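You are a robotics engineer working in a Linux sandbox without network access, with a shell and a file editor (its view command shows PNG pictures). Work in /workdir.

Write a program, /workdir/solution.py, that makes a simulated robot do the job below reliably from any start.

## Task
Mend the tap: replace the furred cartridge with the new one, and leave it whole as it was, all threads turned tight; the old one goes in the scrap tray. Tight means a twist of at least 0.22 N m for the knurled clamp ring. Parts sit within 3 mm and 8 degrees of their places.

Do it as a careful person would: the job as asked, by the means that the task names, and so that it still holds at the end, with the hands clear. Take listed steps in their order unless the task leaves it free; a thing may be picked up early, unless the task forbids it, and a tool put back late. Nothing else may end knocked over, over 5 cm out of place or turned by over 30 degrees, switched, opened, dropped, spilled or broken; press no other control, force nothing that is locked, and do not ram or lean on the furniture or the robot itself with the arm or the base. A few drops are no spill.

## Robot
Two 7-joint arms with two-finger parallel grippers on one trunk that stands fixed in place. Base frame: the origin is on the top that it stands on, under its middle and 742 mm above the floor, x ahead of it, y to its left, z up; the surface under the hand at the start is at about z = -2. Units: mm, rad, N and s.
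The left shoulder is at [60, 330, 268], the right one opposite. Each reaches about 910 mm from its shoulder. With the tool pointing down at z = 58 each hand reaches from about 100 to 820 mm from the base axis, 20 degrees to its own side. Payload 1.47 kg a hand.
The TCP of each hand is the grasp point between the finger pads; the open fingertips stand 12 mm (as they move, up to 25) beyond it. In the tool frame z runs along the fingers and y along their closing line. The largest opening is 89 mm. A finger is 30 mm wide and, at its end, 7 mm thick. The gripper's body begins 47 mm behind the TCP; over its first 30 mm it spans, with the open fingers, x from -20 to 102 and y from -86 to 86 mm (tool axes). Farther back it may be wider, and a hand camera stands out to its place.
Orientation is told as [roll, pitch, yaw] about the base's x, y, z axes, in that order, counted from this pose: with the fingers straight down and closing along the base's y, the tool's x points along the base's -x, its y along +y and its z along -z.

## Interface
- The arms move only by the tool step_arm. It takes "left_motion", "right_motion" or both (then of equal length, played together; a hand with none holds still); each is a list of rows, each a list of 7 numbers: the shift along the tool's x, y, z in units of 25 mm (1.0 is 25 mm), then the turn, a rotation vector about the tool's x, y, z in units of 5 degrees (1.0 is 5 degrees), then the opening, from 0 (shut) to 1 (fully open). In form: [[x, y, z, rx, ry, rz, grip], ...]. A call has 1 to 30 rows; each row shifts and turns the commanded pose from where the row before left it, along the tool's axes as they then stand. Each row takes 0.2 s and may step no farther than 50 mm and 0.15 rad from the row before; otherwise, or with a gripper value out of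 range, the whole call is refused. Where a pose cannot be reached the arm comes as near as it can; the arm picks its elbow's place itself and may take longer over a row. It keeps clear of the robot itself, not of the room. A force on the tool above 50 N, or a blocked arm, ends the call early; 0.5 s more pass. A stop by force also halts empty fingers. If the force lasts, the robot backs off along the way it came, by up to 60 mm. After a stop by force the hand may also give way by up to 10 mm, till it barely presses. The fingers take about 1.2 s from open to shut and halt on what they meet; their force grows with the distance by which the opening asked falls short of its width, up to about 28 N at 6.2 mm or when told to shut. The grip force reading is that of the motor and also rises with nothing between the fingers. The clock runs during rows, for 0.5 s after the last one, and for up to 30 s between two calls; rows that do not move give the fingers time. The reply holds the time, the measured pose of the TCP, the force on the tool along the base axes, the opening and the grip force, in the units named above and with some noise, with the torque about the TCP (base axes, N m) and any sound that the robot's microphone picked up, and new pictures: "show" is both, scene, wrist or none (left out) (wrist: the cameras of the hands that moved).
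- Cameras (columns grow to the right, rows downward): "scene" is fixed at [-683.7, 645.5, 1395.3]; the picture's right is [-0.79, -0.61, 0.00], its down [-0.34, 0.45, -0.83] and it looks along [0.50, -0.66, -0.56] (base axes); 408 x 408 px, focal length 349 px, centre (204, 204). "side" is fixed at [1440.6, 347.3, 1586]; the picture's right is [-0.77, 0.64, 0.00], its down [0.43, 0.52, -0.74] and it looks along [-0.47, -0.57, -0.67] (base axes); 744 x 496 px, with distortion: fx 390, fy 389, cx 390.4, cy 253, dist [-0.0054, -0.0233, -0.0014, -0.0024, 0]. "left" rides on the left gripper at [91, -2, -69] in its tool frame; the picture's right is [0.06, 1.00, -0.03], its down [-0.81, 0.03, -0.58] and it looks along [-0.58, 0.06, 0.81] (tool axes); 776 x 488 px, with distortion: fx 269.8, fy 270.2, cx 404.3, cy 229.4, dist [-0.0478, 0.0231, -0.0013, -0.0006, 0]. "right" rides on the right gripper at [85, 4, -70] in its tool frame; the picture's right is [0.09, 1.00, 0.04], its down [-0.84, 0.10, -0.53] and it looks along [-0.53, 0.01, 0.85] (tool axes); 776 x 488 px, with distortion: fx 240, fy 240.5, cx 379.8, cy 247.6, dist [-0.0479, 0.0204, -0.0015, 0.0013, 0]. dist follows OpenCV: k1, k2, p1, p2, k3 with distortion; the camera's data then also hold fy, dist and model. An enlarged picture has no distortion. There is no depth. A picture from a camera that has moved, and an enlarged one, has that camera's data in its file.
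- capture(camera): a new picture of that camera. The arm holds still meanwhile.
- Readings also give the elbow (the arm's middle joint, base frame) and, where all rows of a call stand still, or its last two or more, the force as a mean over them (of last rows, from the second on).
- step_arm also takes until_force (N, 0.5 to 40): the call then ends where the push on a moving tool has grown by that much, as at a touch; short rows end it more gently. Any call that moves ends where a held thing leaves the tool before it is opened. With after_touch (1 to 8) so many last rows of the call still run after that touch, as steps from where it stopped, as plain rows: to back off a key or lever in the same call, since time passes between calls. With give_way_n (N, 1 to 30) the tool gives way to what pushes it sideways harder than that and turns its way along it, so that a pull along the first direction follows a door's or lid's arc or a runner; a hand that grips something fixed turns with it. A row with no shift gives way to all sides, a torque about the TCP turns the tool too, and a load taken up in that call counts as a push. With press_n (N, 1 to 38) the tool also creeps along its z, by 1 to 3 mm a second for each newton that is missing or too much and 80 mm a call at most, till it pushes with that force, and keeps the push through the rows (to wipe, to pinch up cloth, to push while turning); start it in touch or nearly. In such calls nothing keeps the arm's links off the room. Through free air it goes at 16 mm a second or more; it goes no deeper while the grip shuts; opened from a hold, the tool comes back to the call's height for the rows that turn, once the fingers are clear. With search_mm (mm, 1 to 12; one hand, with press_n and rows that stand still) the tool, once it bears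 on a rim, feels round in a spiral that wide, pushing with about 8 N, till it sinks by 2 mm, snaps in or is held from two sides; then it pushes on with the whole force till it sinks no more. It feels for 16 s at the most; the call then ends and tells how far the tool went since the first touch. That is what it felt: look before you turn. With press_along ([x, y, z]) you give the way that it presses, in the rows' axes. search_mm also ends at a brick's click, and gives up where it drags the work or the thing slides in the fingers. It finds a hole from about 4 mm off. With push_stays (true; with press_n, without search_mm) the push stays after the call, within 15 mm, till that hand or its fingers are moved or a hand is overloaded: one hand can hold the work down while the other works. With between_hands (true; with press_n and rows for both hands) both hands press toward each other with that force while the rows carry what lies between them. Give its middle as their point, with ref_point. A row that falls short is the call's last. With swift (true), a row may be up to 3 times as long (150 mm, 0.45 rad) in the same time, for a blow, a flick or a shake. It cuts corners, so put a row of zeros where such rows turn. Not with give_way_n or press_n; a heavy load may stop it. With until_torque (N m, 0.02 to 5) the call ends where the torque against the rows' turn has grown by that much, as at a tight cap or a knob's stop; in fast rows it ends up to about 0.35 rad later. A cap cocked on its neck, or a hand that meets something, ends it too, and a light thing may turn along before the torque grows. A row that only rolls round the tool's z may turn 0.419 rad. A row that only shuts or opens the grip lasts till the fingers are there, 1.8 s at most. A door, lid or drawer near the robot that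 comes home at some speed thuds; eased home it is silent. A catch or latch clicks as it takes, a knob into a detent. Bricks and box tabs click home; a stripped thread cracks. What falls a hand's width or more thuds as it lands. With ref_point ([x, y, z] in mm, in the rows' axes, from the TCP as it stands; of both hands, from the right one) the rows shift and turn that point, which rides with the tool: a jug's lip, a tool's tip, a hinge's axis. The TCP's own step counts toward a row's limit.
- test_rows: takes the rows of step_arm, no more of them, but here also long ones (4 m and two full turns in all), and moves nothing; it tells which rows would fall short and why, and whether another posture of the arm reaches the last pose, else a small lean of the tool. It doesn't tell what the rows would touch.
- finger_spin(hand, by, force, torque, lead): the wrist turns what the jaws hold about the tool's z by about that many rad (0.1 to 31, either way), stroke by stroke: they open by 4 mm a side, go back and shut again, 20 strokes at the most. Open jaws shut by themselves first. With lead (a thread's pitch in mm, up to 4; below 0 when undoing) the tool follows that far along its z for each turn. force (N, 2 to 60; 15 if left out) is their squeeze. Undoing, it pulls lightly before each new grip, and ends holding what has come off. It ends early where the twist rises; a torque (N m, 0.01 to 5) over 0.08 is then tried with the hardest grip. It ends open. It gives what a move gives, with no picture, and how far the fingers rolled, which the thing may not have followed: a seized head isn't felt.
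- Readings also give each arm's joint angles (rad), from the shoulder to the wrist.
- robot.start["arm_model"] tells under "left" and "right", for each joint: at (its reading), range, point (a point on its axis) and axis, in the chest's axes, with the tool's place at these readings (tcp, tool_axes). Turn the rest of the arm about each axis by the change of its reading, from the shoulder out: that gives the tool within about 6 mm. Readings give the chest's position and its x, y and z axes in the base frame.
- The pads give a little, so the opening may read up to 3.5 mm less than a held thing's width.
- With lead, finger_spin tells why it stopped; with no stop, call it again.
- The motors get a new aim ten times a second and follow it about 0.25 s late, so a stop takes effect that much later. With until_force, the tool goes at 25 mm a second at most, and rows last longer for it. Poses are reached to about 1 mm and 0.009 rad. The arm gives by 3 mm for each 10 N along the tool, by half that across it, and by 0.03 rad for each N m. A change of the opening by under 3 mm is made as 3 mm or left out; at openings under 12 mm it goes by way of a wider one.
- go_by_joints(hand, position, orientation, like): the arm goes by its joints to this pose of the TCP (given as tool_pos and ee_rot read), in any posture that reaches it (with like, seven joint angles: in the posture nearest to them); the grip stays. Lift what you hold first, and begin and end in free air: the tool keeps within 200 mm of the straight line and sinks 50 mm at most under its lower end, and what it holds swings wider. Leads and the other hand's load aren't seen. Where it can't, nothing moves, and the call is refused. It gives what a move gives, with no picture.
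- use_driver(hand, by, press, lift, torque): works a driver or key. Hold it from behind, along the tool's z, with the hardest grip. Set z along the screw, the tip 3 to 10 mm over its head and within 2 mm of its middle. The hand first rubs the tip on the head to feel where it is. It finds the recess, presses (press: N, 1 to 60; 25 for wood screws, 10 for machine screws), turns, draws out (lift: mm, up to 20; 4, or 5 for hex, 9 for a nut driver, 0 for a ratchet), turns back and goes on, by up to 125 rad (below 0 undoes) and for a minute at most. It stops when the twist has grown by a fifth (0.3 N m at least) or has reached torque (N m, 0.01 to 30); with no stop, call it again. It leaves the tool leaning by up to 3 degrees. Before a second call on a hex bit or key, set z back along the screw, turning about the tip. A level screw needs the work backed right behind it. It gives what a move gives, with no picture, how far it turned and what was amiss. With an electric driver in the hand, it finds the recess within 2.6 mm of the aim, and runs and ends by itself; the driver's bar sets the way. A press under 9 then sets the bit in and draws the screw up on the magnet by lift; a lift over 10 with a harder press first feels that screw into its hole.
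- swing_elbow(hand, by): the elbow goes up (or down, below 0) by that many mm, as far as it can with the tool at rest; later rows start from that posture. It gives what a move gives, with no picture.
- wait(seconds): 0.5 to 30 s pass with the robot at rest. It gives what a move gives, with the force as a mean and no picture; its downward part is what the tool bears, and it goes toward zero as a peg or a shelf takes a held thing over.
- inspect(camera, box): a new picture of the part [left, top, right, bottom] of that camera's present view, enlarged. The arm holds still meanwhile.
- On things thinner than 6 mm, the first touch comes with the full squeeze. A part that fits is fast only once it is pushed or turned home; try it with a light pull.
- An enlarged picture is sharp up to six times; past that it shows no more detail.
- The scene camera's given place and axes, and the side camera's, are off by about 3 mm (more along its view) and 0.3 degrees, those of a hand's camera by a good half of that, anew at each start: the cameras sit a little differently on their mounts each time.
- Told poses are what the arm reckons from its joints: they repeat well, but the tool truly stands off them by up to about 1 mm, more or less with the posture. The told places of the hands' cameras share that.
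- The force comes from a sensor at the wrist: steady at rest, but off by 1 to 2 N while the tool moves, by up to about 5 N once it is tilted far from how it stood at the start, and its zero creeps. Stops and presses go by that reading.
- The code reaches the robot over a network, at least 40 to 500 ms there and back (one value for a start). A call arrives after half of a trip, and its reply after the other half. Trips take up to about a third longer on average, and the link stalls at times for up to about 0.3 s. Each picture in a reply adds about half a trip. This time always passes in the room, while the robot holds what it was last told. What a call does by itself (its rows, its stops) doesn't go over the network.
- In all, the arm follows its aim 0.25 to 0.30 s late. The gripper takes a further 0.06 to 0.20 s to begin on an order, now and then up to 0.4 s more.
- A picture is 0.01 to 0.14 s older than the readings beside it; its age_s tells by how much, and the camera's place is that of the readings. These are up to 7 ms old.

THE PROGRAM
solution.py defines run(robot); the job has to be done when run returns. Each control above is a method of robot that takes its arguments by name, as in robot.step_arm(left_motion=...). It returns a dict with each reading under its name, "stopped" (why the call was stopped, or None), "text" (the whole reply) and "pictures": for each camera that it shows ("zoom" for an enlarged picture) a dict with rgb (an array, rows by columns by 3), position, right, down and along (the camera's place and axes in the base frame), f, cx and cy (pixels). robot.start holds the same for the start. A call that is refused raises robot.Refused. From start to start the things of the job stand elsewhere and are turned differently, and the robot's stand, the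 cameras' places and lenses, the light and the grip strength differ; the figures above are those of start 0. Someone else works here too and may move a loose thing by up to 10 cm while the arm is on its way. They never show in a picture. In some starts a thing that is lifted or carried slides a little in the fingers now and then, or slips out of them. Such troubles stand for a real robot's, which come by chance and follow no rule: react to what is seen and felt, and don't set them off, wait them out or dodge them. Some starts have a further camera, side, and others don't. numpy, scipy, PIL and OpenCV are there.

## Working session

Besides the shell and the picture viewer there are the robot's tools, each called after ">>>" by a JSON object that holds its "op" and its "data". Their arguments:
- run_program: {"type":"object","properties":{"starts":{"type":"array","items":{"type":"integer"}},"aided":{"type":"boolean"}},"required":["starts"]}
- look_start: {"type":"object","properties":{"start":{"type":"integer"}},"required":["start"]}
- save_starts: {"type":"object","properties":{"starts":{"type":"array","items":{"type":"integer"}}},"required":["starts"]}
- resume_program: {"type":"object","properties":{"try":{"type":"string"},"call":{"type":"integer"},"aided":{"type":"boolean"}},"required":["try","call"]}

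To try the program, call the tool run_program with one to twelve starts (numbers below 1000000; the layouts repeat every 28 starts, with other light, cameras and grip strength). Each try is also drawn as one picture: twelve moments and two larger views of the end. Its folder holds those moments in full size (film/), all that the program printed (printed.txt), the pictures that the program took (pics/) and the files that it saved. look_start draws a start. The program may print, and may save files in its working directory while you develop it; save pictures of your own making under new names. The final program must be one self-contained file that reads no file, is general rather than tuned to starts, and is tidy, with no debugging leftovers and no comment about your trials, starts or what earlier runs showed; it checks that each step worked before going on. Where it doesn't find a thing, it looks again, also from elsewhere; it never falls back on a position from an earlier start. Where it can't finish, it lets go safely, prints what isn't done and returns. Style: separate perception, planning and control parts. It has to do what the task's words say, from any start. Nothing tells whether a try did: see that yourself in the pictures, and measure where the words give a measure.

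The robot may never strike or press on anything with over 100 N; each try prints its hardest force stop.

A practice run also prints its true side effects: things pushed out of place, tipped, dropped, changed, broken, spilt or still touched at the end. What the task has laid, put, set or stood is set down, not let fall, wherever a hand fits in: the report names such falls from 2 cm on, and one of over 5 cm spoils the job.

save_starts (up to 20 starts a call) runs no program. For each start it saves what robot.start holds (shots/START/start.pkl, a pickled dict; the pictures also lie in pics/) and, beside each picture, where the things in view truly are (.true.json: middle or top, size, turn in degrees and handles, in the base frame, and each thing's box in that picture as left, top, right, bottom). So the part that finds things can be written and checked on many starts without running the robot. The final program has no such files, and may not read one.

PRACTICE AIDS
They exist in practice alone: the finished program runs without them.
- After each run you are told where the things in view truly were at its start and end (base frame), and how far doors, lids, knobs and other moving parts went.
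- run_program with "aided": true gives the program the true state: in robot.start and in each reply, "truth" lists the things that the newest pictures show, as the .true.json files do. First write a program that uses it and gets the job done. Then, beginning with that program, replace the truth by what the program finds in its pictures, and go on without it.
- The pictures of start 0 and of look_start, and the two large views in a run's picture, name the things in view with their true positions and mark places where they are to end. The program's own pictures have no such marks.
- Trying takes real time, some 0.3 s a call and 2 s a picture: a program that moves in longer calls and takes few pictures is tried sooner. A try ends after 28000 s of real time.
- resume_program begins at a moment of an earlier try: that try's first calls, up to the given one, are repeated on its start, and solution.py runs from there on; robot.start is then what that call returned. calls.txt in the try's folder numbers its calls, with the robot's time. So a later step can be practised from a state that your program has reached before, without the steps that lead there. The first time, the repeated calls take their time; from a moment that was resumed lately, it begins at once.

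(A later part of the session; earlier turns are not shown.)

```bash
cd /workdir && cat src/p0_model.py src/p0b_shapes.py
```

```text
"""Mends the mixer tap: lever, dome and ring off, cartridges changed, and all put back.

The file has five parts: the shapes of the things, perception, planning, control and the job.
Lengths are in mm, angles in rad, forces in N and torques in N m.
"""
import contextlib
import itertools
import math
from dataclasses import dataclass, field, replace
from functools import cached_property, lru_cache, partial

import cv2
import numpy as np
from scipy import linalg, ndimage, optimize
from scipy.spatial.transform import Rotation

# ======================================================================================
# Geometry and the shapes of the things
# ======================================================================================

UP = np.array([0.0, 0.0, 1.0])
TOOL_DOWN = np.diag([-1.0, 1.0, -1.0])
SHOULDER = {"left": np.array([60.0, 330.0]), "right": np.array([60.0, -330.0])}
SHOULDER_HEIGHT = 268.0
OTHER = {"left": "right", "right": "left"}


def wrap(angle):
    return (angle + math.pi) % (2 * math.pi) - math.pi


def unit(v):
    return v / np.maximum(np.linalg.norm(v, axis=-1, keepdims=True), 1e-9)


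def heading(angle):
    return np.array([math.cos(angle), math.sin(angle), 0.0])


def at_height(p, z):
    return np.array([p[0], p[1], z], float)


def apart(p, q):
    """Level distance between two points."""
    return math.hypot(p[0] - q[0], p[1] - q[1])


def turn(vector):
    return Rotation.from_rotvec(vector).as_matrix()


def tool_axes(yaw, pitch=0.0, roll=0.0):
    return Rotation.from_euler("xyz", [roll, pitch, yaw]).as_matrix() @ TOOL_DOWN


def fingertip(width):
    """How far the fingertips stand beyond the TCP; they swing on 55 mm links."""
    return math.sqrt(55.0 ** 2 - (width / 2 - 9.0) ** 2) - 30.0


@dataclass
class Pose:
    p: np.ndarray
    R: np.ndarray

    @staticmethod
    def upright(p, yaw=0.0):
        return Pose(np.array(p, float), turn(yaw * UP))

    def __matmul__(self, other):
        return Pose(self.p + self.R @ other.p, self.R @ other.R)

    def inverse(self):
        return Pose(-self.R.T @ self.p, self.R.T)

    def shifted(self, way):
        return Pose(self.p + way, self.R)

    def lifted(self, height):
        return self.shifted(height * UP)

    def backed(self, distance):
        """A tool's pose drawn back along its fingers."""
        return self.shifted(-distance * self.R[:, 2])

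    def along_pads(self, way):
        """The direction nearest to that way in which a tool does not move along its closing line."""
        return unit(way - way @ self.R[:, 1] * self.R[:, 1])

    def apply(self, points):
        return np.asarray(points, float) @ self.R.T + self.p

    @property
    def yaw(self):
        return math.atan2(self.R[1, 0] - self.R[0, 1], self.R[0, 0] + self.R[1, 1])

    @property
    def tilt(self):
        return math.acos(np.clip(self.R[2, 2], -1, 1))


@dataclass
class Solid:
    """Points along a solid's edges, and a test for points inside it.

    A row of edges holds the point, the edge's direction, the normals of the two faces that meet
    there, and 1 if they meet at a crease.
    """
    edges: np.ndarray
    contains: object

    def lifted(self, height):
        return Solid(self.edges + height * np.eye(13)[2], lambda points: self.contains(points - height * UP))

    def rough(self):
        """The same solid as a mere bulk, whose edges are not looked for."""
        return Solid(self.edges * (np.arange(13) < 6), self.contains)


def lathe(*profile):
    """A solid of revolution about z, from its (radius, height) corners in anticlockwise order."""
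    corners = np.array(profile, float)
    sides = np.roll(corners, -1, 0) - corners
    normals = unit(sides[:, ::-1] * (1, -1))
    step = 2 * math.pi / 48
    angles = np.arange(48) * step

    def around(r, z, offset=0.0):
        return np.c_[r * np.cos(angles + offset), r * np.sin(angles + offset), np.full(48, z)]

    rows = []
    for corner, side, normal, before in zip(corners, sides, normals, np.roll(normals, 1, 0)):
        if corner[0] > 0:
            rows.append(np.c_[around(*corner), around(1, 0, math.pi / 2), around(*normal), around(*before),
                              np.full(48, normal @ before < 0.8)])
        count = min(8, int(abs(side[1]) / 2.5))
        for t in (np.arange(count) + 0.5) / max(count, 1):
            if corner[0] + side[0] > 0:
                rows.append(np.c_[around(*(corner + t * side)), around(*unit(side)), around(*normal, step / 2),
                                  around(*normal, -step / 2), np.zeros(48)])
    low = corners[:, 1].min() - 1
    section = np.zeros((int(4 * (corners[:, 1].max() - low)) + 5, int(4 * corners[:, 0].max()) + 5), np.uint8)
    cv2.fillPoly(section, [np.rint(4 * (corners - (0, low))).astype(np.int32)], 1)
    section = cv2.erode(section, np.ones((5, 5), np.uint8)) > 0

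    def contains(points):
        r = np.minimum(4 * np.hypot(points[..., 0], points[..., 1]) + 0.5, section.shape[1] - 1)
        z = np.clip(4 * (points[..., 2] - low) + 0.5, 0, section.shape[0] - 1)
        return section[z.astype(int), r.astype(int)]

    return Solid(np.concatenate(rows), contains)


def block(x, y, z, slope=0.0):
    """A box between the given limits, rising along x by its slope."""
    low, high = np.array([x, y, z], float).T
    rows = []
    for a, b, c in ((0, 1, 2), (1, 2, 0), (2, 0, 1)):
        count = min(20, round((high[a] - low[a]) / 1.7))
        for side_b, side_c, i in itertools.product((-1, 1), (-1, 1), range(count)):
            axes = np.eye(3)[[a, b, c]] * [[1], [side_b], [side_c]]
            where = ((2 * i + 1) / count - 1) * 0.9 * axes[0] + axes[1] + axes[2]
            point = (high + low + where * (high - low)) / 2
            rows.append([*(point + slope * point[0] * UP), *(axes[0] + slope * axes[0, 0] * UP), *axes[1:].flat, 1])

    def contains(points):
        level = points - slope * points[..., :1] * UP
        return np.all((level > low + 0.3) & (level < high - 0.3), axis=-1)

    return Solid(np.array(rows), contains)


class Shape:
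    """Solids that form one thing, at a given scale."""

    RAY_STEPS = np.geomspace(1.0, 300.0, 35)[:, None, None]

    def __init__(self, solids, scale=1.0):
        self.solids, self.scale = solids, scale
        self.edges = np.concatenate([solid.edges for solid in solids])
        self.points = self.edges[:, :3] * scale

    def contains(self, points):
        return np.any([solid.contains(points / self.scale) for solid in self.solids], axis=0)

    def pieces(self, pose):
        """The points of each solid, in the room."""
        return [pose.apply(solid.edges[:, :3] * self.scale) for solid in self.solids]

    def hides(self, pose, points, eye):
        """Which points the thing, in that pose, hides from the eye."""
        back = pose.inverse()
        points, eye = back.apply(points), back.apply(eye)
        return self.contains(points + self.RAY_STEPS * unit(eye - points)).any(axis=0)

    def bars(self, pose, points, way):
        """The share of the points that would meet the thing, in that pose, if they went that way."""
        return self.hides(pose, points, 1e5 * way).mean()

    def contour(self, pose, eye, every=1):
        """Points and directions, in the thing's axes, of the creases and outlines that the eye sees."""
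        sight = pose.inverse().apply(eye) - self.points
        a, b = (np.einsum("ij,ij->i", sight, self.edges[:, i:i + 3]) > 0 for i in (6, 9))
        shown = np.flatnonzero((a != b) | (a & (self.edges[:, 12] > 0)))[::every]
        shown = shown[~self.hides(pose, pose.apply(self.points[shown]), eye)]
        return self.points[shown], self.edges[shown, 3:6]


@dataclass(eq=False)
class Part:
    """A part of the tap at its nominal size. Its origin is the middle of its foot."""
    name: str
    seat: float     # its foot over the table when it is fitted
    entry: float    # if it stops higher than this over its seat, it bears on a rim
    top: float      # its top over its foot
    width: float    # where the jaws take it
    grip: float     # the fingertips over its foot
    astride: float  # the jaws' opening for a press on its top
    keyed: bool     # whether its turn about its axis matters
    tint: tuple     # the range of its colour, as log(green / blue)
    seen: float     # the share of its contour that has to lie on edges of a picture
    pinches: list   # where else the jaws can take it: middle, closing direction and width
    solids: list    # its round body comes first


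def all_round(width, *heights):
    return [(z * UP, heading(i * math.pi / 8), width) for z in heights for i in range(8)]


def by_faces(width, radius):
    return [(radius * heading(i * math.pi / 4) + width / 2 * UP, UP, width) for i in range(8)]


OLD = Part("furred cartridge", seat=131.3, entry=27.0, top=67.0, width=22.8, grip=36.5, astride=0.0, keyed=True,
           tint=(-0.12, 0.6), seen=0.4,
           pinches=all_round(22.8, 42.5, 50) + all_round(33.0, 8, 24) + [(33.3 * UP, UP, 66.6)],
           solids=[lathe((0, 0), (16.7, 0), (16.7, 33.2), (11.6, 33.2), (11.6, 45.5), (10.7, 46.9), (0, 46.9)),
                   lathe((15, 2.3), (16.8, 2.3), (16.8, 5.4), (15, 5.4)),
                   block((-4.7, 4.7), (-4.7, 4.7), (46.9, 65.4)),
                   block((-2.7, 2.7), (-19.6, -15.3), (24.3, 33.4))])
NEW = replace(OLD, name="new cartridge", tint=(-3.0, -0.12), seen=0.45)
RING = Part("clamp ring", seat=155.0, entry=16.0, top=15.0, width=46.5, grip=1.5, astride=28.0, keyed=False,
            tint=(0.33, 3.0), seen=0.4,
            pinches=all_round(46.5, -2, 3, 7.5, 12, 17) + by_faces(14.5, 16),
            solids=[lathe((23.8, 0), (23.8, 11.4), (22.5, 14), (12, 14), (12, 11), (20, 11), (20, 0))])
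DOME = Part("dome", seat=152.0, entry=9.0, top=29.0, width=53.7, grip=3.0, astride=21.0, keyed=False,
            tint=(-0.3, 0.33), seen=0.53,
            pinches=all_round(53.7, 4, 12, 20) + by_faces(28.0, 8),
            solids=[lathe((27.2, 0), (27.2, 20), (24.5, 20), (24.5, 0)),
                    lathe((27.2, 20), (26.3, 22), (23.6, 25.8), (16.5, 28.5), (12.7, 28.5), (12.7, 20))])
HANDLE = [(np.array([x, 0, 15.6 + 0.14 * x]), unit(np.array(closing)), width)
          for x in (50, 80) for closing, width in (((-0.14, 0, 1), 8.5), ((0, 1, 0), 17.5))]
LEVER = Part("lever", seat=183.9, entry=8.0, top=23.9, width=42.1, grip=3.0, astride=0.0, keyed=True,
             tint=DOME.tint, seen=0.55,
             pinches=all_round(42.1, 4, 12) + HANDLE,
             solids=[lathe((0, 0), (21, 0), (21, 19.8), (18.1, 23.9), (0, 23.9)),
                     block((15, 97.2), (-8, 8), (12.6, 18.6), slope=0.14),
                     block((-4.8, 4.8), (0.9, 6.7), (23.9, 24)),
                     block((-4.8, 4.8), (-6.7, -0.9), (23.9, 24)),
                     block((-5.2, 5.2), (-5.2, 5.2), (-0.1, 0))])

PLATE_MIDDLE, PLATE_SIZE, PLATE_TOP = 67.3, (249.3, 163.0), 58.1
NECK_TOP = 164.1
SPOUT = [block((20, 165), (-11, 11), (80, 104), slope=0.2).rough(), block((159, 183), (-11, 11), (96, 132)).rough()]
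TAP_BODY = [lathe((26.4, PLATE_TOP), (26.4, 150.6), (17, 150.6), (17, PLATE_TOP)),
            lathe((20.1, 150.6), (20.1, 162.4), (19.5, NECK_TOP), (17.9, NECK_TOP), (17, 150.6)),
            block((-57.4, 191.9), (-81.5, 81.5), (PLATE_TOP - 0.1, PLATE_TOP)),
            block((-57.4, 191.9), (-81.5, 81.5), (20, PLATE_TOP - 1)).rough(),
            *SPOUT]
TRAY_SIZE, TRAY_RIM, TRAY_FLOOR = (154.0, 124.0), 35.0, 4.0
STAND_SEAT, STAND_TOP = 11.3, 19.0
TRAY = Shape([block((-80, 80), (-65, 65), (-TRAY_FLOOR, TRAY_RIM - TRAY_FLOOR))])
STAND = Shape([lathe((0, 0), (58, 0), (58, STAND_TOP), (0, STAND_TOP))])
ARM_FOOT = Shape([lathe((0, 0), (72, 0), (72, 260), (0, 260)), block((-85, 85), (-85, 85), (0, 6))])
TRUNK = Shape([lathe((0, 0), (60, 0), (60, 50), (45, 260), (0, 260))])


def tap_shape(parts, scale, unsure=None):
    """The tap with these parts on it; the unsure one only hides what is behind it."""
    return Shape(TAP_BODY + [(solid.rough() if part is unsure else solid).lifted(part.seat)
                             for part in parts for solid in part.solids], scale)


@lru_cache
def finger_shape(width):
    """The fingers and their links in the tool's axes."""
    tip = fingertip(width)
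    return Shape([block((-16, 16), sorted((side * (width / 2 - 0.5), side * (width / 2 + thick))), (-60, tip - back))
                  for side in (1, -1) for thick, back in ((9, -1), (16, 18), (42, 45))])
```

```bash
cd /workdir && cat src/p2_plan.py
```

```text
# ======================================================================================
# Planning
# ======================================================================================

JAW_ROOM = 22.0         # how much wider than a part the jaws open round it
RUN_UP = 55.0           # from how far off the hand goes straight to a loose part
PITCHES = (0.0, 0.3, -0.3)
EASY_REACH = 210, 600   # how far from its shoulder a hand points down at any height
KEEP_OFF = 245.0        # how near an open hand may come to the other shoulder
MEETING = (370.0, 0.0)  # where the hands pass a part on
CAMERA = (88, 0, -70)   # roughly where a hand's camera sits, in the tool's axes
WRIST_BACK = 247.0      # from the TCP to the wrist, along the tool
WRIST_ASIDE = 76.0      # and on from there to the forearm, across it
ROUND_WRIST = np.array([50 * (heading(i) * (i > 0) - UP) for i in range(7)])
HAND_BALLS = np.array([(0, 0, 0, 35), (0, -35, -40, 35), (0, 35, -40, 35), (0, 0, -95, 62), (85, 0, -80, 45),
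                       (0, 0, -170, 52)])   # the hand's bulk: middles in the tool's axes, and radii
FORBIDDEN = 20.0        # the strain of a pose in which the wrist would meet something


def outward(hand, p):
    """The yaw in the middle of the wrist's range: the camera faces away from the shoulder."""
    d = p[:2] - SHOULDER[hand]
    return math.atan2(d[1], d[0]) + math.pi


def ceiling(hand, p):
    """How high over p the hand can point down."""
    return SHOULDER_HEIGHT - WRIST_BACK + math.sqrt(max(640 ** 2 - (apart(p, SHOULDER[hand]) - WRIST_ASIDE) ** 2, 0))


def lean_and_yaw(R):
    """Splits a tool's orientation into its lean from straight down and its yaw."""
    axis = np.cross(-UP, R[:, 2]) + (1e-7, 0, 0)
    lean = unit(axis) * math.atan2(np.linalg.norm(axis), -R[2, 2])
    return lean, Pose(UP, turn(-lean) @ R @ TOOL_DOWN).yaw


@lru_cache
def hand_points(width):
    """Points on the underside of the fingers, the gripper and the camera, in the tool's axes."""
    tip = fingertip(width)
    fingers = [(x, side * (width / 2 + out), tip - back) for x in (-15, 0, 15) for side in (1, -1)
               for out, back in ((0, 0), (8, 0), (16, 18), (30, 40), (42, 50))]
    body = [(x, y, -47) for x in (-20, 10, 40, 70, 102) for y in (-45, -15, 15, 45)]
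    return np.array(fingers + body + [(x, y, -77) for x in (-44, 118) for y in (-25, 0, 25)], float)


def wrist_points(hand, tool):
    """Points on the underside of the wrist, in the room."""
    wrist = tool.backed(WRIST_BACK).p
    joint = wrist + WRIST_ASIDE * turn(lean_and_yaw(tool.R)[0]) @ heading(outward(hand, tool.p))
    return np.concatenate([centre + ROUND_WRIST for centre in (joint, wrist, tool.backed(170).p)])


def gap_between(hand, tool, other_tool):
    """The gap between the two hands with their forearms, each taken as a chain of balls."""
    def balls(hand, tool):
        forearm = np.linspace(tool.backed(WRIST_BACK).p, at_height(SHOULDER[hand], 520), 7)
        return np.r_[np.c_[tool.apply(HAND_BALLS[:, :3]), HAND_BALLS[:, 3]], np.c_[forearm, np.full(7, 60)]]

    a, b = balls(hand, tool)[:, None], balls(OTHER[hand], other_tool)
    return (np.linalg.norm((a - b)[..., :3], axis=-1) - (a + b)[..., 3]).min()


def from_below(part, tool):
    """Whether a grasp leaves the part's top free for the other hand."""
    return tool.R[2, 2] > 0.95 and (part is not LEVER or abs(tool.R[0, 1]) > 0.9)


def grown(image, mm):
    size = 2 * round(mm / CELL) + 1
    return cv2.dilate(image.astype(np.float32), cv2.getStructuringElement(cv2.MORPH_ELLIPSE, (size, size)))


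def excess(value, easy, limit):
    """0 up to the easy value, 1 at the limit, and growing fast beyond it."""
    return np.maximum((value - easy) / (limit - easy), 0) ** 2


def cheapest(options):
    return min(options, key=lambda option: option[0])


def within(pose, size, points):
    return np.all(abs(pose.inverse().apply(points)[..., :2]) < np.array(size) / 2, axis=-1)


@dataclass
class Scene:
    """What is known of the work."""
    top: np.ndarray     # the cells of the plan that are table
    tap: Pose
    scale: float
    tray: Pose
    stand: np.ndarray
    fitted: list        # the parts on the tap, from the bottom up
    loose: dict         # the poses of the parts that lie about
    astray: set = field(default_factory=set)        # loose parts that fell and have not been seen since
    refused: list = field(default_factory=list)     # (hand, pose) that did not work in the present step

    @property
    def table(self):
        return self.tap.p[2]

    @property
    def summit(self):
        """The height of the open tap's highest point: its spindle's end, or its neck."""
        return self.table + self.scale * (NEW.seat + NEW.top if self.fitted else NECK_TOP)

    def shape(self, part):
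        return Shape(part.solids, self.scale)

    def bodies(self, without):
        """The shapes and poses of the tap, the robot's feet and the loose parts but one."""
        return [(tap_shape(self.fitted, self.scale), self.tap), (TRUNK, Pose.upright(self.table * UP)),
                *((ARM_FOOT, Pose.upright(at_height(p, self.table))) for p in SHOULDER.values()),
                *((self.shape(part), pose) for part, pose in self.loose.items() if part is not without)]

    def holders(self):
        return [(TRAY, self.tray), (STAND, Pose.upright(at_height(self.stand, self.table)))]

    def seat(self, part):
        return Pose.upright(self.tap.apply(part.seat * self.scale * UP), self.tap.yaw)

    def over_plate(self, points):
        plate = self.tap @ Pose.upright((PLATE_MIDDLE * self.scale, 0, 0))
        return within(plate, np.multiply(PLATE_SIZE, self.scale), points)

    def floor(self, p):
        """The height on which a loose thing rests at p."""
        if self.over_plate(p):
            return self.table + PLATE_TOP * self.scale
        return self.table + TRAY_FLOOR * within(self.tray, TRAY_SIZE, p)

    def grasp(self, part, yaw=0.0, pitch=0.0):
        """The tool's pose, in the part's axes, that takes it from its top."""
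        R = tool_axes(yaw, pitch)
        tips = (part.grip * self.scale + 15 * abs(math.sin(pitch))) * UP
        return Pose(tips - fingertip(part.width * self.scale) * R[:, 2], R)


@dataclass
class Grasp:
    strain: float
    hand: str
    tool: Pose      # in the part's axes
    width: float
    room: float = JAW_ROOM
    way_out: np.ndarray = field(default_factory=UP.copy)    # the hand comes from there and leaves that way


class Planner:
    """Chooses hands, grasps, places and ways from the heights of all that stands around."""

    UNKNOWN_HEIGHT = 275.0

    def __init__(self, scene, without=None):
        self.scene = scene
        self.tap, self.spout = tap_shape(scene.fitted, scene.scale), Shape(SPOUT, scene.scale)
        things = np.full(scene.top.shape, scene.table, np.float32)
        for shape, pose in scene.holders() + scene.bodies(without):
            for points in shape.pieces(pose):
                under = footprint(points)
                things[under] = np.maximum(things[under], points[:, 2].max())
            if shape is TRAY:
                things[within(pose, np.subtract(TRAY_SIZE, 24), PLAN)] = pose.p[2]
        taken = things > scene.table + 1
        unknown = ~ndimage.binary_fill_holes(scene.top | (grown(taken, 60) > 0))
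        heights = np.where(grown(unknown, 20) > 0, scene.table + self.UNKNOWN_HEIGHT, things)
        self.heights = [grown(heights, margin) for margin in (4, 15, 30)]
        self.space = CELL * ndimage.distance_transform_edt(~taken & scene.top)
        self.border = CELL * ndimage.distance_transform_edt(~unknown)

    def strain(self, hand, tool, width, room=JAW_ROOM):
        """How awkward a pose is for a hand that is open round that width: 0 is easy, 1 at a limit."""
        back = tool.backed(WRIST_BACK).p - at_height(SHOULDER[hand], SHOULDER_HEIGHT)
        along = back @ tool.R[:, 2]
        stretch = math.hypot(along, math.sqrt(max(back @ back - along ** 2, 0)) - WRIST_ASIDE)
        lean, yaw = lean_and_yaw(tool.R)
        twist = abs(wrap(yaw - outward(hand, tool.p)))
        strain = excess(stretch, 150, 112) + excess(stretch, 580, 630) + excess(twist, 2.3, 2.9) + 0.02 * twist
        strain += excess(apart(tool.p, SHOULDER[OTHER[hand]]), KEEP_OFF + 25, KEEP_OFF)
        wrist = wrist_points(hand, tool)
        points = np.concatenate([tool.apply(hand_points(round(min(width + room, 89)))), wrist[wrist[:, 2] < 220]])
        for centre, radius in ((SHOULDER[hand], 60), (SHOULDER[OTHER[hand]], 135), (0, 35)):
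            gap = np.linalg.norm(points[:, :2] - centre, axis=1).min() - radius
            strain += excess(gap - 40 * excess(np.linalg.norm(lean), 0.3, 1.0), 35, 0)
        if apart(tool.p, self.scene.tap.p) > 25:
            index = cells(points)
            strain += sum(weight * np.clip((heights[index] + 2 - points[:, 2]).max() / 4, 0, None) ** 0.2
                          for weight, heights in zip((2.5, 0.3, 0.07), self.heights))
        strain += FORBIDDEN * np.any(wrist[:, 2] < self.heights[1][cells(wrist)] - 20)
        strain += 2 * sum(other == hand and apart(pose.p, tool.p) < 40 and np.trace(pose.R.T @ tool.R) > 2.9
                          for other, pose in self.scene.refused)
        return strain + np.linalg.norm(lean) / 2

    def sweep(self, hand):
        """The strain and the two ends of the hand's easiest wide turn over the tap."""
        p = (self.scene.seat(RING) @ self.scene.grasp(RING)).p
        yaws = outward(hand, p) + np.arange(-12, 13) * 0.2
        strains = [self.strain(hand, Pose(p, tool_axes(yaw)), RING.width) for yaw in yaws]
        return min((max(strains[i:j + 1]) + 0.08 * (14 - j + i), yaws[i], yaws[j])
                   for i, j in itertools.combinations(range(len(yaws)), 2) if 5 <= j - i <= 14)

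    def grasps(self, part, pose, hands, places=(), pitches=PITCHES):
        """Ways to take an upright part, the easiest first; with places, to bring it to one of them too.

        The new cartridge is best taken with its lug toward the camera.
        """
        width = part.width * self.scene.scale
        found = []
        for hand, pitch in itertools.product(hands, pitches):
            yaws = outward(hand, pose.p) - pose.yaw + np.arange(16) * math.pi / 8
            for yaw in (0, math.pi) if part is LEVER else yaws:
                tool = self.scene.grasp(part, yaw, pitch)
                strain = self.strain(hand, pose @ tool, width) + 0.12 * (1 + tool.R[1, 0]) * (part is NEW)
                strain += min((self.strain(hand, place @ tool, width) for place in places if strain < 3), default=0)
                found.append(Grasp(strain, hand, tool, width))
        return sorted(found, key=lambda grasp: grasp.strain)

    def any_grasp(self, part, pose):
        """The easiest way to take a part that lies any way up, so that it can be stood on its foot."""
        scale, points, found = self.scene.scale, self.scene.shape(part).points[::3], []
        for (middle, closing, width), side, i in itertools.product(part.pinches, (1, -1), range(32)):
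            along = turn(closing * i * math.pi / 16) @ unit(np.cross(closing, (0, 1e-3, 1)))
            R = np.transpose([np.cross(side * closing, along), side * closing, along])
            tool, width = Pose(middle * scale, R).backed(fingertip(width * scale) - 6), width * scale
            inside = tool.inverse().apply(points)
            if (pose @ tool).R[2, 2] > -0.45 or inside[:, 2].min() < -42 or any(
                    finger_shape(round(width + room)).contains(inside).any() for room in (3, 14)):
                continue
            after = 2 / width + (0.5 if from_below(part, tool) else self.standing(part, tool.inverse())[0])
            for room in (JAW_ROOM, 9):
                for cost, before, way in self.ways_out(pose @ tool, width + room, pose.apply(points[::4])):
                    found += [Grasp(self.strain(hand, before, width, room) + cost + after + 6 / room,
                                    hand, tool, width, room, way) for hand in SHOULDER]
        return min(found, key=lambda grasp: grasp.strain)

    def ways_out(self, tool, opening, load):
        """How a hand can take a load away: upward, or on the tap's plate also level, from under the spout.

        Gives for each way its cost, the pose that has to be free from above, and its direction.
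        """
        tap, up = self.scene.tap, tool.along_pads(UP)
        ways = [(0.0, tool, up)]
        if not self.scene.over_plate(load).any():
            return ways
        aside = tool.along_pads(unit(at_height(-tool.R[:, 2], 0)) + 0.1 * UP)
        own = tool.lifted(-2).apply(hand_points(round(min(opening, 89))))
        own = np.concatenate([own + 4 * heading(2.1 * i) for i in range(3)])
        ways += [(cost, tool.shifted(RUN_UP * way), way) for cost, way in ((0.5, up), (0.7, aside))
                 if way[2] > 0.05 and not self.tap.bars(tap, own, way)]
        snags = [self.spout.bars(tap, load, way) + self.spout.bars(tap, load + RUN_UP * way, UP) for *_, way in ways]
        return [(cost + min(40 * snag, 2), before, way) for (cost, before, way), snag in zip(ways, snags)]

    def standing(self, part, hold):
        """How a held part is best set down: the strain, and its pose over the floor.

        Where the hand can't lean far enough, the part is set on its edge and tips onto its foot.
        Where that won't do either, it is laid down as it hangs.
        """
        lean, options = lean_and_yaw(hold.R.T)[0], []
        points = np.concatenate([self.scene.shape(part).points, hold.inverse().apply(hand_points(round(part.width)))])
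        for share in np.linspace(0, 1, 16):
            pose = Pose(0 * UP, turn(-share * lean))
            rise, left = -(points @ pose.R[2]).min(), (1 - share) * np.linalg.norm(lean)
            risk = excess(pose.tilt, 0, math.atan2(part.width, part.top)) + excess(rise, 0, 20)
            options.append((min(risk, 1.5) + excess(left, 0.5, 1.3) + 0.01 * left, pose.lifted(rise)))
        return cheapest(options)

    def meeting(self, part, hold, hand):
        """The pose in which one hand holds a part out to the other, and that other hand's grasp."""
        width, options = part.width * self.scene.scale, []
        facing = turn((math.copysign(math.pi / 2, SHOULDER[hand][1]), 0, 0))
        closing = math.atan2(hold.R[1, 1], hold.R[1, 0])
        for i, yaw in itertools.product(range(16), (closing, closing + math.pi)):
            pose = Pose(at_height(MEETING, self.scene.table + 390), facing) @ Pose.upright(0 * UP, i * math.pi / 8)
            give, take = pose @ hold.inverse(), self.scene.grasp(part, yaw)
            strain = self.strain(hand, give, width) + self.strain(OTHER[hand], pose @ take, width)
            options.append((strain, give, Grasp(strain, OTHER[hand], take, width, way_out=facing @ UP)))
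        return cheapest(options)[1:]

    def ways_to_plate(self, hand, start, other):
        """Ways on which a shut hand reaches in past the other one to just over the tap's plate, the easiest first."""
        scene, options = self.scene, []

        def crowding(way):
            return excess(min(gap_between(hand, pose, other) for pose in way), 40, 10)

        for x, y, lean, i, twist in itertools.product((-25, 30, 85, 125), (-55, 55), (0.5, 0.75, 1.0), range(16),
                                                      range(-2, 3)):
            R = turn(lean * heading(i * math.pi / 8)) @ tool_axes(outward(hand, scene.tap.p) + twist)
            corner = min(hand_points(0)[:30] @ R.T, key=lambda point: point[2])
            tool = Pose(scene.tap.apply(np.multiply((x, y, PLATE_TOP), scene.scale)) - corner, R)
            way = [tool.lifted(12).backed(distance) for distance in (240, 160, 80, 0)]
            options.append((max(self.strain(hand, pose, 0, 0) for pose in way) + excess(x, 50, 170), way))
        options.sort(key=lambda option: option[0] + crowding(option[1]))
        ways = [(strain, self.route(hand, start, way[0], np.empty((0, 3))) + way) for strain, way in options[:60]]
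        ways = sorted(((strain + crowding(way), way) for strain, way in ways), key=lambda option: option[0])
        return [way for strain, way in ways if strain < 2.5]

    def fitter(self):
        """The hand that is to work on the tap."""
        scene = self.scene

        def cost(hand):
            errands = (self.grasps(NEW, scene.loose[NEW], [hand])[0], self.grasps(OLD, scene.tray, [hand])[0])
            return (self.sweep(hand)[0] + self.grasps(LEVER, scene.seat(LEVER), [hand], pitches=[0])[0].strain
                    + 0.1 * excess(apart(scene.tap.p, SHOULDER[hand]), 400, 570)
                    + sum(0.2 * min(grasp.strain, 1.5) for grasp in errands))

        return min(SHOULDER, key=cost)

    def tray_places(self):
        return [self.scene.tray @ Pose.upright((x, y, 0), yaw) for yaw in np.arange(12) * math.pi / 6
                for x, y in ((0, 0), (25, 12), (25, -12), (-25, 12), (-25, -12))]

    def tray_place(self, hold, hand):
        """The strain and the pose of the easiest place in the tray for the held cartridge."""
        return cheapest((self.strain(hand, place @ hold.inverse(), OLD.width) + apart(place.p, self.scene.tray.p) / 200,
                         place) for place in self.tray_places())

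    def parking_place(self, part, hold, hand, start, next_hand):
        """Where a held part can stand on the table with room all round, in easy reach of both hands."""
        spots = PLAN[::7, ::7].reshape(-1, 3) + self.scene.table * UP
        costs = np.linalg.norm(spots - start, axis=1) / 1000
        costs += excess(self.space[cells(spots)], 115, 50) + excess(self.border[cells(spots)], 190, 80)
        for shoulder in (SHOULDER[hand], SHOULDER[next_hand]):
            costs += excess(abs(np.linalg.norm(spots[:, :2] - shoulder, axis=1) - 415), 160, 230)
        outline, width = self.scene.shape(part).points[::10], part.width * self.scene.scale
        stance, options = self.standing(part, hold)[1], []
        for i, yaw in itertools.product(np.argsort(costs)[:90:2], np.arange(16) * math.pi / 8):
            foot = Pose.upright(spots[i], yaw)
            place = foot @ stance
            again = [self.strain(next_hand, foot @ self.scene.grasp(part, side), width) for side in (0, math.pi)]
            cost = costs[i] + self.strain(hand, (place @ hold.inverse()).lifted(8), width) + max(again) / 2
            options.append((cost + excess(self.space[cells(place.apply(outline))].min(), 70, 15), place))
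        return cheapest(options)[1]

    def lookout(self, hand, p, beside=None):
        """A pose high over p, or as near as is easy, from which the camera sees it; or one beside such a pose."""
        scene, yaw = self.scene, math.pi + np.clip(outward(hand, p) - math.pi, -1.6, 1.6)
        radius = np.clip(apart(p, SHOULDER[hand]), *EASY_REACH)
        spot = at_height(SHOULDER[hand], max(scene.table + 310, p[2] + 190)) - radius * heading(yaw)
        tools = [beside @ Pose.upright(120 * heading(0.3 * i)) if beside else Pose(spot, tool_axes(yaw + 0.4 * i))
                 for i in range(-6, 7)]
        around = [p + 20 * heading(i) for i in range(6)]
        return min(tools, key=lambda tool: (self.strain(hand, tool, 60)
                                            + self.tap.hides(scene.tap, around, tool.apply(CAMERA)).mean()))

    def route(self, hand, start, goal, load):
        """Poses round the shoulder to over the goal that keep the hand and its load (tool axes) over all things.

        The tool leans only at the two ends.
        """
        ends = []
        for pose in (start, goal):
            lean, yaw = lean_and_yaw(pose.R)
            side = outward(hand, pose.p)
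            ends.append(np.array([pose.p[2], side, apart(pose.p, SHOULDER[hand]), wrap(yaw - side), *lean]))
        level = (min if len(load) else max)(start.p[2], goal.p[2])
        leave, arrive = ([level, end[1], np.clip(end[2], *EASY_REACH), end[3], 0, 0, 0] for end in ends)
        states = [ends[0]]
        for end in (leave, arrive, ends[1]):
            steps = abs(end - states[-1])[1:] / (0.09, 35, 0.25, 0.15, 0.15, 0.15)
            states.extend(np.linspace(states[-1], end, int(steps.max()) + 2)[1:])
        states = np.array(states)
        margin, width = (20, 50) if len(load) else (60, 89)

        def safe_height(pose, margin):
            own = np.concatenate([pose.apply(hand_points(width)), wrist_points(hand, pose)])
            points = np.concatenate([own - 20 * math.sin(pose.tilt) * UP, pose.apply(load)])
            ground = np.maximum(self.heights[1][cells(points)], self.scene.table + margin)
            return (np.minimum(ground + margin, self.scene.table + self.UNKNOWN_HEIGHT + 15) - points[:, 2]).max()

        poses = [Pose(at_height(SHOULDER[hand], 0) - radius * heading(side), turn(lean) @ tool_axes(side + twist))
                 for _, side, radius, twist, *lean in states]
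        heights = np.maximum(np.minimum(states[:, 0], [ceiling(hand, pose.p) for pose in poses]),
                             ndimage.maximum_filter1d([safe_height(pose, margin) for pose in poses], 3))
        over_goal = poses[-1].lifted(max(goal.p[2], safe_height(poses[-1], 30)))
        return [pose.lifted(z) for pose, z in zip(poses, heights)] + [over_goal]

    def resting_spots(self, p):
        """Spots round p on the table and on the tap's plate."""
        steps = np.arange(-200, 201, 80)
        return [at_height(q, z) for q in (p + (x, y, 0) for x in steps for y in steps)
                if apart(p, q) < 270 and self.border[cells(q + 40 * unit(p - q))] > 0
                for z in {self.scene.floor(q + 50 * heading(i)) for i in range(6)}]

    def search_points(self, p):
        """Places that cover the table in reach, beginning and ending at p."""
        grid = [q for q in PLAN[95:290:70, 35::70].reshape(-1, 3) if self.border[cells(q)] > 0]
        return [p] + sorted((q for q in grid if apart(p, q) > 60), key=lambda q: apart(p, q)) + [p]
```

```bash
cd /workdir && cat src/p3_control.py; cat dev/x5.py; cat mk.sh
```

```text
# ======================================================================================
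# Control
# ======================================================================================

class Trouble(Exception):
    """A step did not work."""


class Blocked(Trouble):
    """The arm did not get where it was sent."""


class Unreachable(Blocked):
    """The arm would not get to a pose, so it was not sent."""


class Dropped(Trouble):
    """What the hand held has left it."""


class Lost(Trouble):
    """A part is nowhere to be seen, or can't be got at."""


def camera_pose(picture):
    axes = np.transpose([picture[name] for name in ("right", "down", "along")])
    return Pose(np.array(picture["position"], float), Rotation.from_matrix(axes).as_matrix())


class Arm:
    """One arm. It keeps track of the commanded pose (aim) and of what the jaws hold."""

    FULL_OPENING = 89.0
    SIDE_GIVE = 0.12
    AXIAL_GIVE = 0.4
    UPRIGHT_REACH = 450.0
    EASY_POSTURE = [0, -0.05, 0, 1.55, 0, 1.65, 0]

    def __init__(self, robot, hand, readings):
        self.robot, self.hand, self.readings = robot, hand, readings
        self.aim = self.pose
        self.opening = 1.0
        self.held_width = None
        self.zero, self.zero_twist = np.zeros(3), 0.0
        self.heard = ""
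        self.lens = robot.start["pictures"][hand]
        self.mount = self.pose.inverse() @ camera_pose(self.lens)
        self.correction = Pose.upright(0 * UP)

    def look(self, point, radius, cover=()):
        """A view from the hand's camera that shows at least that radius round a point."""
        x, y, depth = (self.pose @ self.mount).inverse().apply(point)
        whole = np.array(self.lens["rgb"].shape[1::-1], float)
        size = whole * np.clip(2 * radius * self.lens["f"] / depth / whole[1], 1 / 6, 1)
        middle = np.array([x, y]) * self.lens["f"] / depth + (self.lens["cx"], self.lens["cy"])
        corner = np.clip(middle - size / 2, 0, whole - size)
        box = [int(v) for v in (*corner, *(corner + size))]
        picture = self.robot.inspect(camera=self.hand, box=box)["pictures"]["zoom"]
        tool = camera_pose(picture) @ self.mount.inverse()
        return View(picture, camera_pose(picture) @ self.correction, tool, [(finger_shape(self.width), tool), *cover])

    def reading(self, name):
        return np.array(self.readings[f"{self.hand}_{name}"], float)

    @property
    def pose(self):
        roll, pitch, yaw = self.reading("ee_rot")
        return Pose(self.reading("tool_pos"), tool_axes(yaw, pitch, roll))

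    @property
    def p(self):
        return self.reading("tool_pos")

    @property
    def yaw(self):
        return lean_and_yaw(self.pose.R)[1]

    @property
    def width(self):
        return float(self.reading("width"))

    @property
    def force(self):
        return self.reading("ft_force") - self.zero

    @property
    def twist(self):
        """The torque on the tool about the upright axis."""
        return self.reading("torque")[2] - self.zero_twist

    def wound(self, goal):
        """Whether shoulder and upper arm have turned far against each other, or too far for a move to the goal."""
        shoulder, _, upper_arm = self.reading("joint angles")[:3] * (1 if self.hand == "right" else -1)
        lead = shoulder + math.pi - outward(self.hand, self.p)
        return max(abs(lead), abs(upper_arm)) > 1.2 or abs(lead + outward(self.hand, goal) - math.pi) > 1.8

    def tare(self):
        self.zero, self.zero_twist = self.reading("ft_force"), self.reading("torque")[2]

    def row(self, start, end):
        step = start.inverse() @ end
        spin = np.degrees(Rotation.from_matrix(step.R).as_rotvec())
        return [float(v) for v in (*(step.p / 25), *(spin / 5), self.opening)]

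    def rest_rows(self, count):
        return [[0.0] * 6 + [self.opening]] * count

    def rows_through(self, goals, mm=40.0, rad=0.13):
        """Rows from the aim straight through the goals, turning the way the wrist has room for."""
        rows, last = [], self.aim
        lean, yaw = lean_and_yaw(last.R)
        wrist = self.reading("joint angles")[6] * (1 if self.hand == "left" else -1)
        middle = outward(self.hand, last.p) + wrist
        state = np.array([*last.p, *lean, middle + wrap(yaw - middle)])
        for goal in goals:
            lean, yaw = lean_and_yaw(goal.R)
            middle = outward(self.hand, goal.p)
            end = np.array([*goal.p, *lean, middle + wrap(yaw - middle)])
            way = end - state
            count = max(1, math.ceil(max(np.linalg.norm(way[:3]) / mm, np.linalg.norm(way[3:]) / rad)))
            for s in np.linspace(state, end, count + 1)[1:]:
                pose = Pose(s[:3], turn(s[3:6]) @ tool_axes(s[6]))
                rows.append(self.row(last, pose))
                last = pose
            state = end
        return rows

    def take_in(self, reply):
        self.readings.update(reply)
        self.heard += "".join(line for line in reply["text"].splitlines() if line.startswith("heard"))
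        if reply["stopped"]:
            self.aim = self.pose
        if self.held_width is not None and (self.width < self.held_width - 3
                                            or "left the tool" in (reply["stopped"] or "")):
            self.held_width = None
            raise Dropped("the part left the fingers")

    def send(self, rows, **options):
        """Plays the rows and returns why they stopped, or None."""
        for i in range(0, len(rows), 30):
            reply = self.robot.step_arm(**{f"{self.hand}_motion": rows[i:i + 30]}, **options)
            self.take_in(reply)
            if reply["stopped"]:
                return reply["stopped"]
            if "out of reach" in reply["text"]:
                self.aim = self.pose
                raise Blocked("the arm fell short")
        return None

    def reaches(self, goals):
        self.aim = self.pose
        rows = self.rows_through(goals[:-2:3] + goals[-2:], 400.0, 1.0)
        return "fall short" not in self.robot.test_rows(**{f"{self.hand}_motion": rows})["text"]

    def go(self, *goals, mm=40.0, width=None):
        """Moves through free air. Jaws that are to narrow do so on the way; they widen only at its end."""
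        if width is not None:
            self.opening = min(self.opening, width / self.FULL_OPENING)
        self.aim = self.pose
        rows = self.rows_through(goals, mm)
        self.aim = goals[-1]
        stopped = self.send(rows)
        if stopped and "left the tool" in stopped:
            self.go(goals[-1], mm=mm)
        elif stopped:
            raise Blocked(stopped)
        if width is not None and abs(min(width, self.FULL_OPENING) - self.width) > 2:
            self.set_jaws(width)

    def settle(self, goal, within=0.5):
        """Takes out the error that a move has left, and zeroes the force there."""
        self.aim = self.pose
        for gain in (1.0, 0.8, 0.6, 0.6):
            miss = Rotation.from_matrix(goal.R @ self.pose.R.T).as_rotvec()
            self.nudge(gain * (goal.p - self.p), gain * miss)
            if apart(goal.p, self.p) < within:
                break
        self.aim = self.pose
        self.tare()

    def nudge(self, shift=(0, 0, 0), spin=(0, 0, 0), mm=10.0, pivot=None, **options):
        """Shifts and turns the aim along the base axes, then rests for a steady force."""
        start, shift, spin = self.aim, np.array(shift, float), np.array(spin, float)
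        count = max(1, math.ceil(max(np.linalg.norm(shift) / mm, np.linalg.norm(spin) / 0.14)))
        pivot = start.p if pivot is None else pivot
        way = [Pose(pivot + t * shift, turn(t * spin)) @ Pose(start.p - pivot, start.R)
               for t in np.linspace(0, 1, count + 1)]
        self.aim = way[-1]
        return self.send([self.row(a, b) for a, b in zip(way, way[1:])] + self.rest_rows(2), **options)

    def lower(self, z, force, mm=3.0):
        """Sinks to a height or to a touch; True if it touched."""
        return self.nudge((z - self.p[2]) * UP, mm=mm, until_force=force) is not None

    def advance(self, way, force):
        """Goes that way or to a touch; gives how much of it is left."""
        goal = self.p + way
        self.nudge(way, mm=5.0, until_force=force)
        return (goal - self.p) @ unit(way)

    def bear(self, rise):
        """Shifts the aim up or down while in touch, giving way to the sideways force."""
        side = self.force[:2]
        give = np.clip(self.SIDE_GIVE * side, -1, 1) * (np.linalg.norm(side) > 0.8)
        self.nudge((*give, rise))
        return self.force[2]

    def relax(self):
        """Takes the load off the tool without moving it."""
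        for _ in range(4):
            force = self.force
            if np.linalg.norm(force) < 2.5:
                break
            self.nudge(force * (self.SIDE_GIVE, self.SIDE_GIVE, self.AXIAL_GIVE * 0.8))

    def push(self, force, lowest):
        """Presses down step by step, up to a force, a height or a snap."""
        self.heard = ""
        for _ in range(40):
            if self.force[2] > force or self.p[2] < lowest or "snap" in self.heard:
                break
            self.bear(-min(2.5, 0.25 * force) if self.force[2] < 28 else -1.2)

    def ease_off(self, way, step, slack):
        """Pulls up step by step; True once what it holds has come that way and hangs free.

        It goes back down if it has risen by the slack and still bears a load.
        """
        seated = self.p[2]
        for _ in range(30):
            load, rise = -self.bear(step), self.p[2] - seated
            if rise > way and load < 3:
                return True
            if load > 40 or rise > (slack if load > 13 else way + 15):
                break
        self.nudge((seated - self.aim.p[2]) * UP, mm=2.0)
        self.relax()
        return False

    def tighten(self, twist):
        """Turns clockwise in small steps till three in a row have met that twist on average, or any five.

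        Gives the greatest twist, or None if it stayed too low.
        """
        felt = []
        for _ in range(20):
            self.nudge(spin=-0.022 * UP)
            felt.append(self.twist)
            if sum(felt[-3:]) > 3 * twist or np.greater(felt, twist).sum() >= 5:
                return max(felt)
        return None

    def feel_for_hole(self):
        self.send(self.rest_rows(3), press_n=9, search_mm=3)
        self.aim = self.pose

    def set_jaws(self, width):
        self.held_width = None
        self.opening = min(1.0, width / self.FULL_OPENING)
        self.send(self.rest_rows(3))

    def grip(self, width):
        """Shuts the jaws; True if they hold something of that width."""
        self.set_jaws(0.0)
        if width - 4.5 < self.width < width + 2.5:
            self.held_width = self.width
        return self.held_width is not None

    def release(self):
        """Opens the jaws and draws the hand away."""
        self.set_jaws(self.width + JAW_ROOM)
        tool = self.pose
        way = -tool.R[:, 2] if tool.R[2, 2] > -0.3 and tool.p[2] > 300 else tool.along_pads(UP)
        self.go(tool.shifted(50 * way * (tool.p[2] < 420)), mm=20.0)

    def withdraw(self, goal):
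        """Rises, draws in if it is far out or at the other arm, and goes to the goal."""
        hand, R = self.hand, self.pose.R
        with contextlib.suppress(Blocked):
            self.go(Pose(at_height(self.p, max(self.p[2], min(ceiling(hand, self.p), 330))), R))
        off = at_height(self.p[:2] - SHOULDER[OTHER[hand]], 0)
        if np.linalg.norm(off) < KEEP_OFF:
            self.advance(unit(off) * (KEEP_OFF + 20) - off, 5)
        inward = max(apart(self.p, SHOULDER[hand]) - 560, 0) * heading(outward(hand, self.p))
        self.go(Pose(at_height(self.p + inward, max(self.p[2], 330)), R), goal)

    def gather(self):
        """Goes before its shoulder, where the upper arm can stand upright, and unwinds its joints there."""
        place = at_height(SHOULDER[self.hand] + (self.UPRIGHT_REACH, 0), 430)
        for _ in range(8):
            with contextlib.suppress(Blocked):
                self.withdraw(Pose(place, tool_axes(math.pi)))
                break
        else:
            raise Blocked("the arm does not get free")
        self.swing_elbow(400)
        with contextlib.suppress(self.robot.Refused):
            self.take_in(self.robot.go_by_joints(hand=self.hand, position=place.tolist(), orientation=[0, 0, math.pi],
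                                                 like=self.EASY_POSTURE))

    def rest(self):
        """Goes out of the other arm's way."""
        self.gather()
        place = at_height(SHOULDER[self.hand] * (5.5, 2.0), 430)
        self.go(Pose(place, tool_axes(outward(self.hand, place))))

    def wait(self, seconds):
        self.take_in(self.robot.wait(seconds=seconds))

    def swing_elbow(self, rise):
        with contextlib.suppress(self.robot.Refused):
            self.take_in(self.robot.swing_elbow(hand=self.hand, by=rise))

def dev_run(robot):
    """Development only: lets each part fall on the plate, then has it stood on the table."""
    rng=np.random.default_rng(int(robot.start['pictures']['left']['f']*1000))
    job=Job(robot)
    for name,step in job.steps()[:2]: job.attempt(step)
    for part in (LEVER,DOME,RING,OLD):
        sc=job.scene;s=sc.scale
        try:
            def fall():
                if part in sc.fitted and job.draw_off(part):
                    arm=job.arm;x,y=rng.uniform(35,140),rng.uniform(20,45)*rng.choice((1,-1))
                    if part is LEVER: x-=35;y*=1.2
                    q=sc.tap.apply((x*s,y*s,0));arm.go(Pose(at_height(q,arm.p[2]),arm.pose.R),mm=15.)
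                    arm.lower(sc.table+(PLATE_TOP+12+part.grip)*s+22,2.5);arm.nudge(4*UP)
                    job.lose(part);job.release();print('LET FALL',part.name,round(x),round(y))
            job.attempt(fall)
            def back():
                for _ in range(4):
                    pose=job.find(part)
                    if not sc.over_plate(pose.apply(part.top/2*UP)): return
                    print('  at',(sc.tap.inverse().apply(pose.apply(part.top/2*UP))/s).round())
                    job.stand_up(part,job.fitter)
            job.attempt(back)
        except Trouble as t:
            print('FAILED',part.name,t);job.let_go()
    job.arm.rest()
#!/bin/bash
# mk.sh [extra dev files]  -> solution.py ; "mk.sh final" -> clean
cd /workdir
if [ "$1" = final ]; then cat src/p0_model.py src/p0b_shapes.py src/p[1-4]*.py > solution.py
else cat src/p0_model.py src/p0b_shapes.py src/p[1-4]*.py dev/log.py "$@" dev/hooks.py > solution.py; fi
python3 -c "import solution" && wc -l solution.py
```

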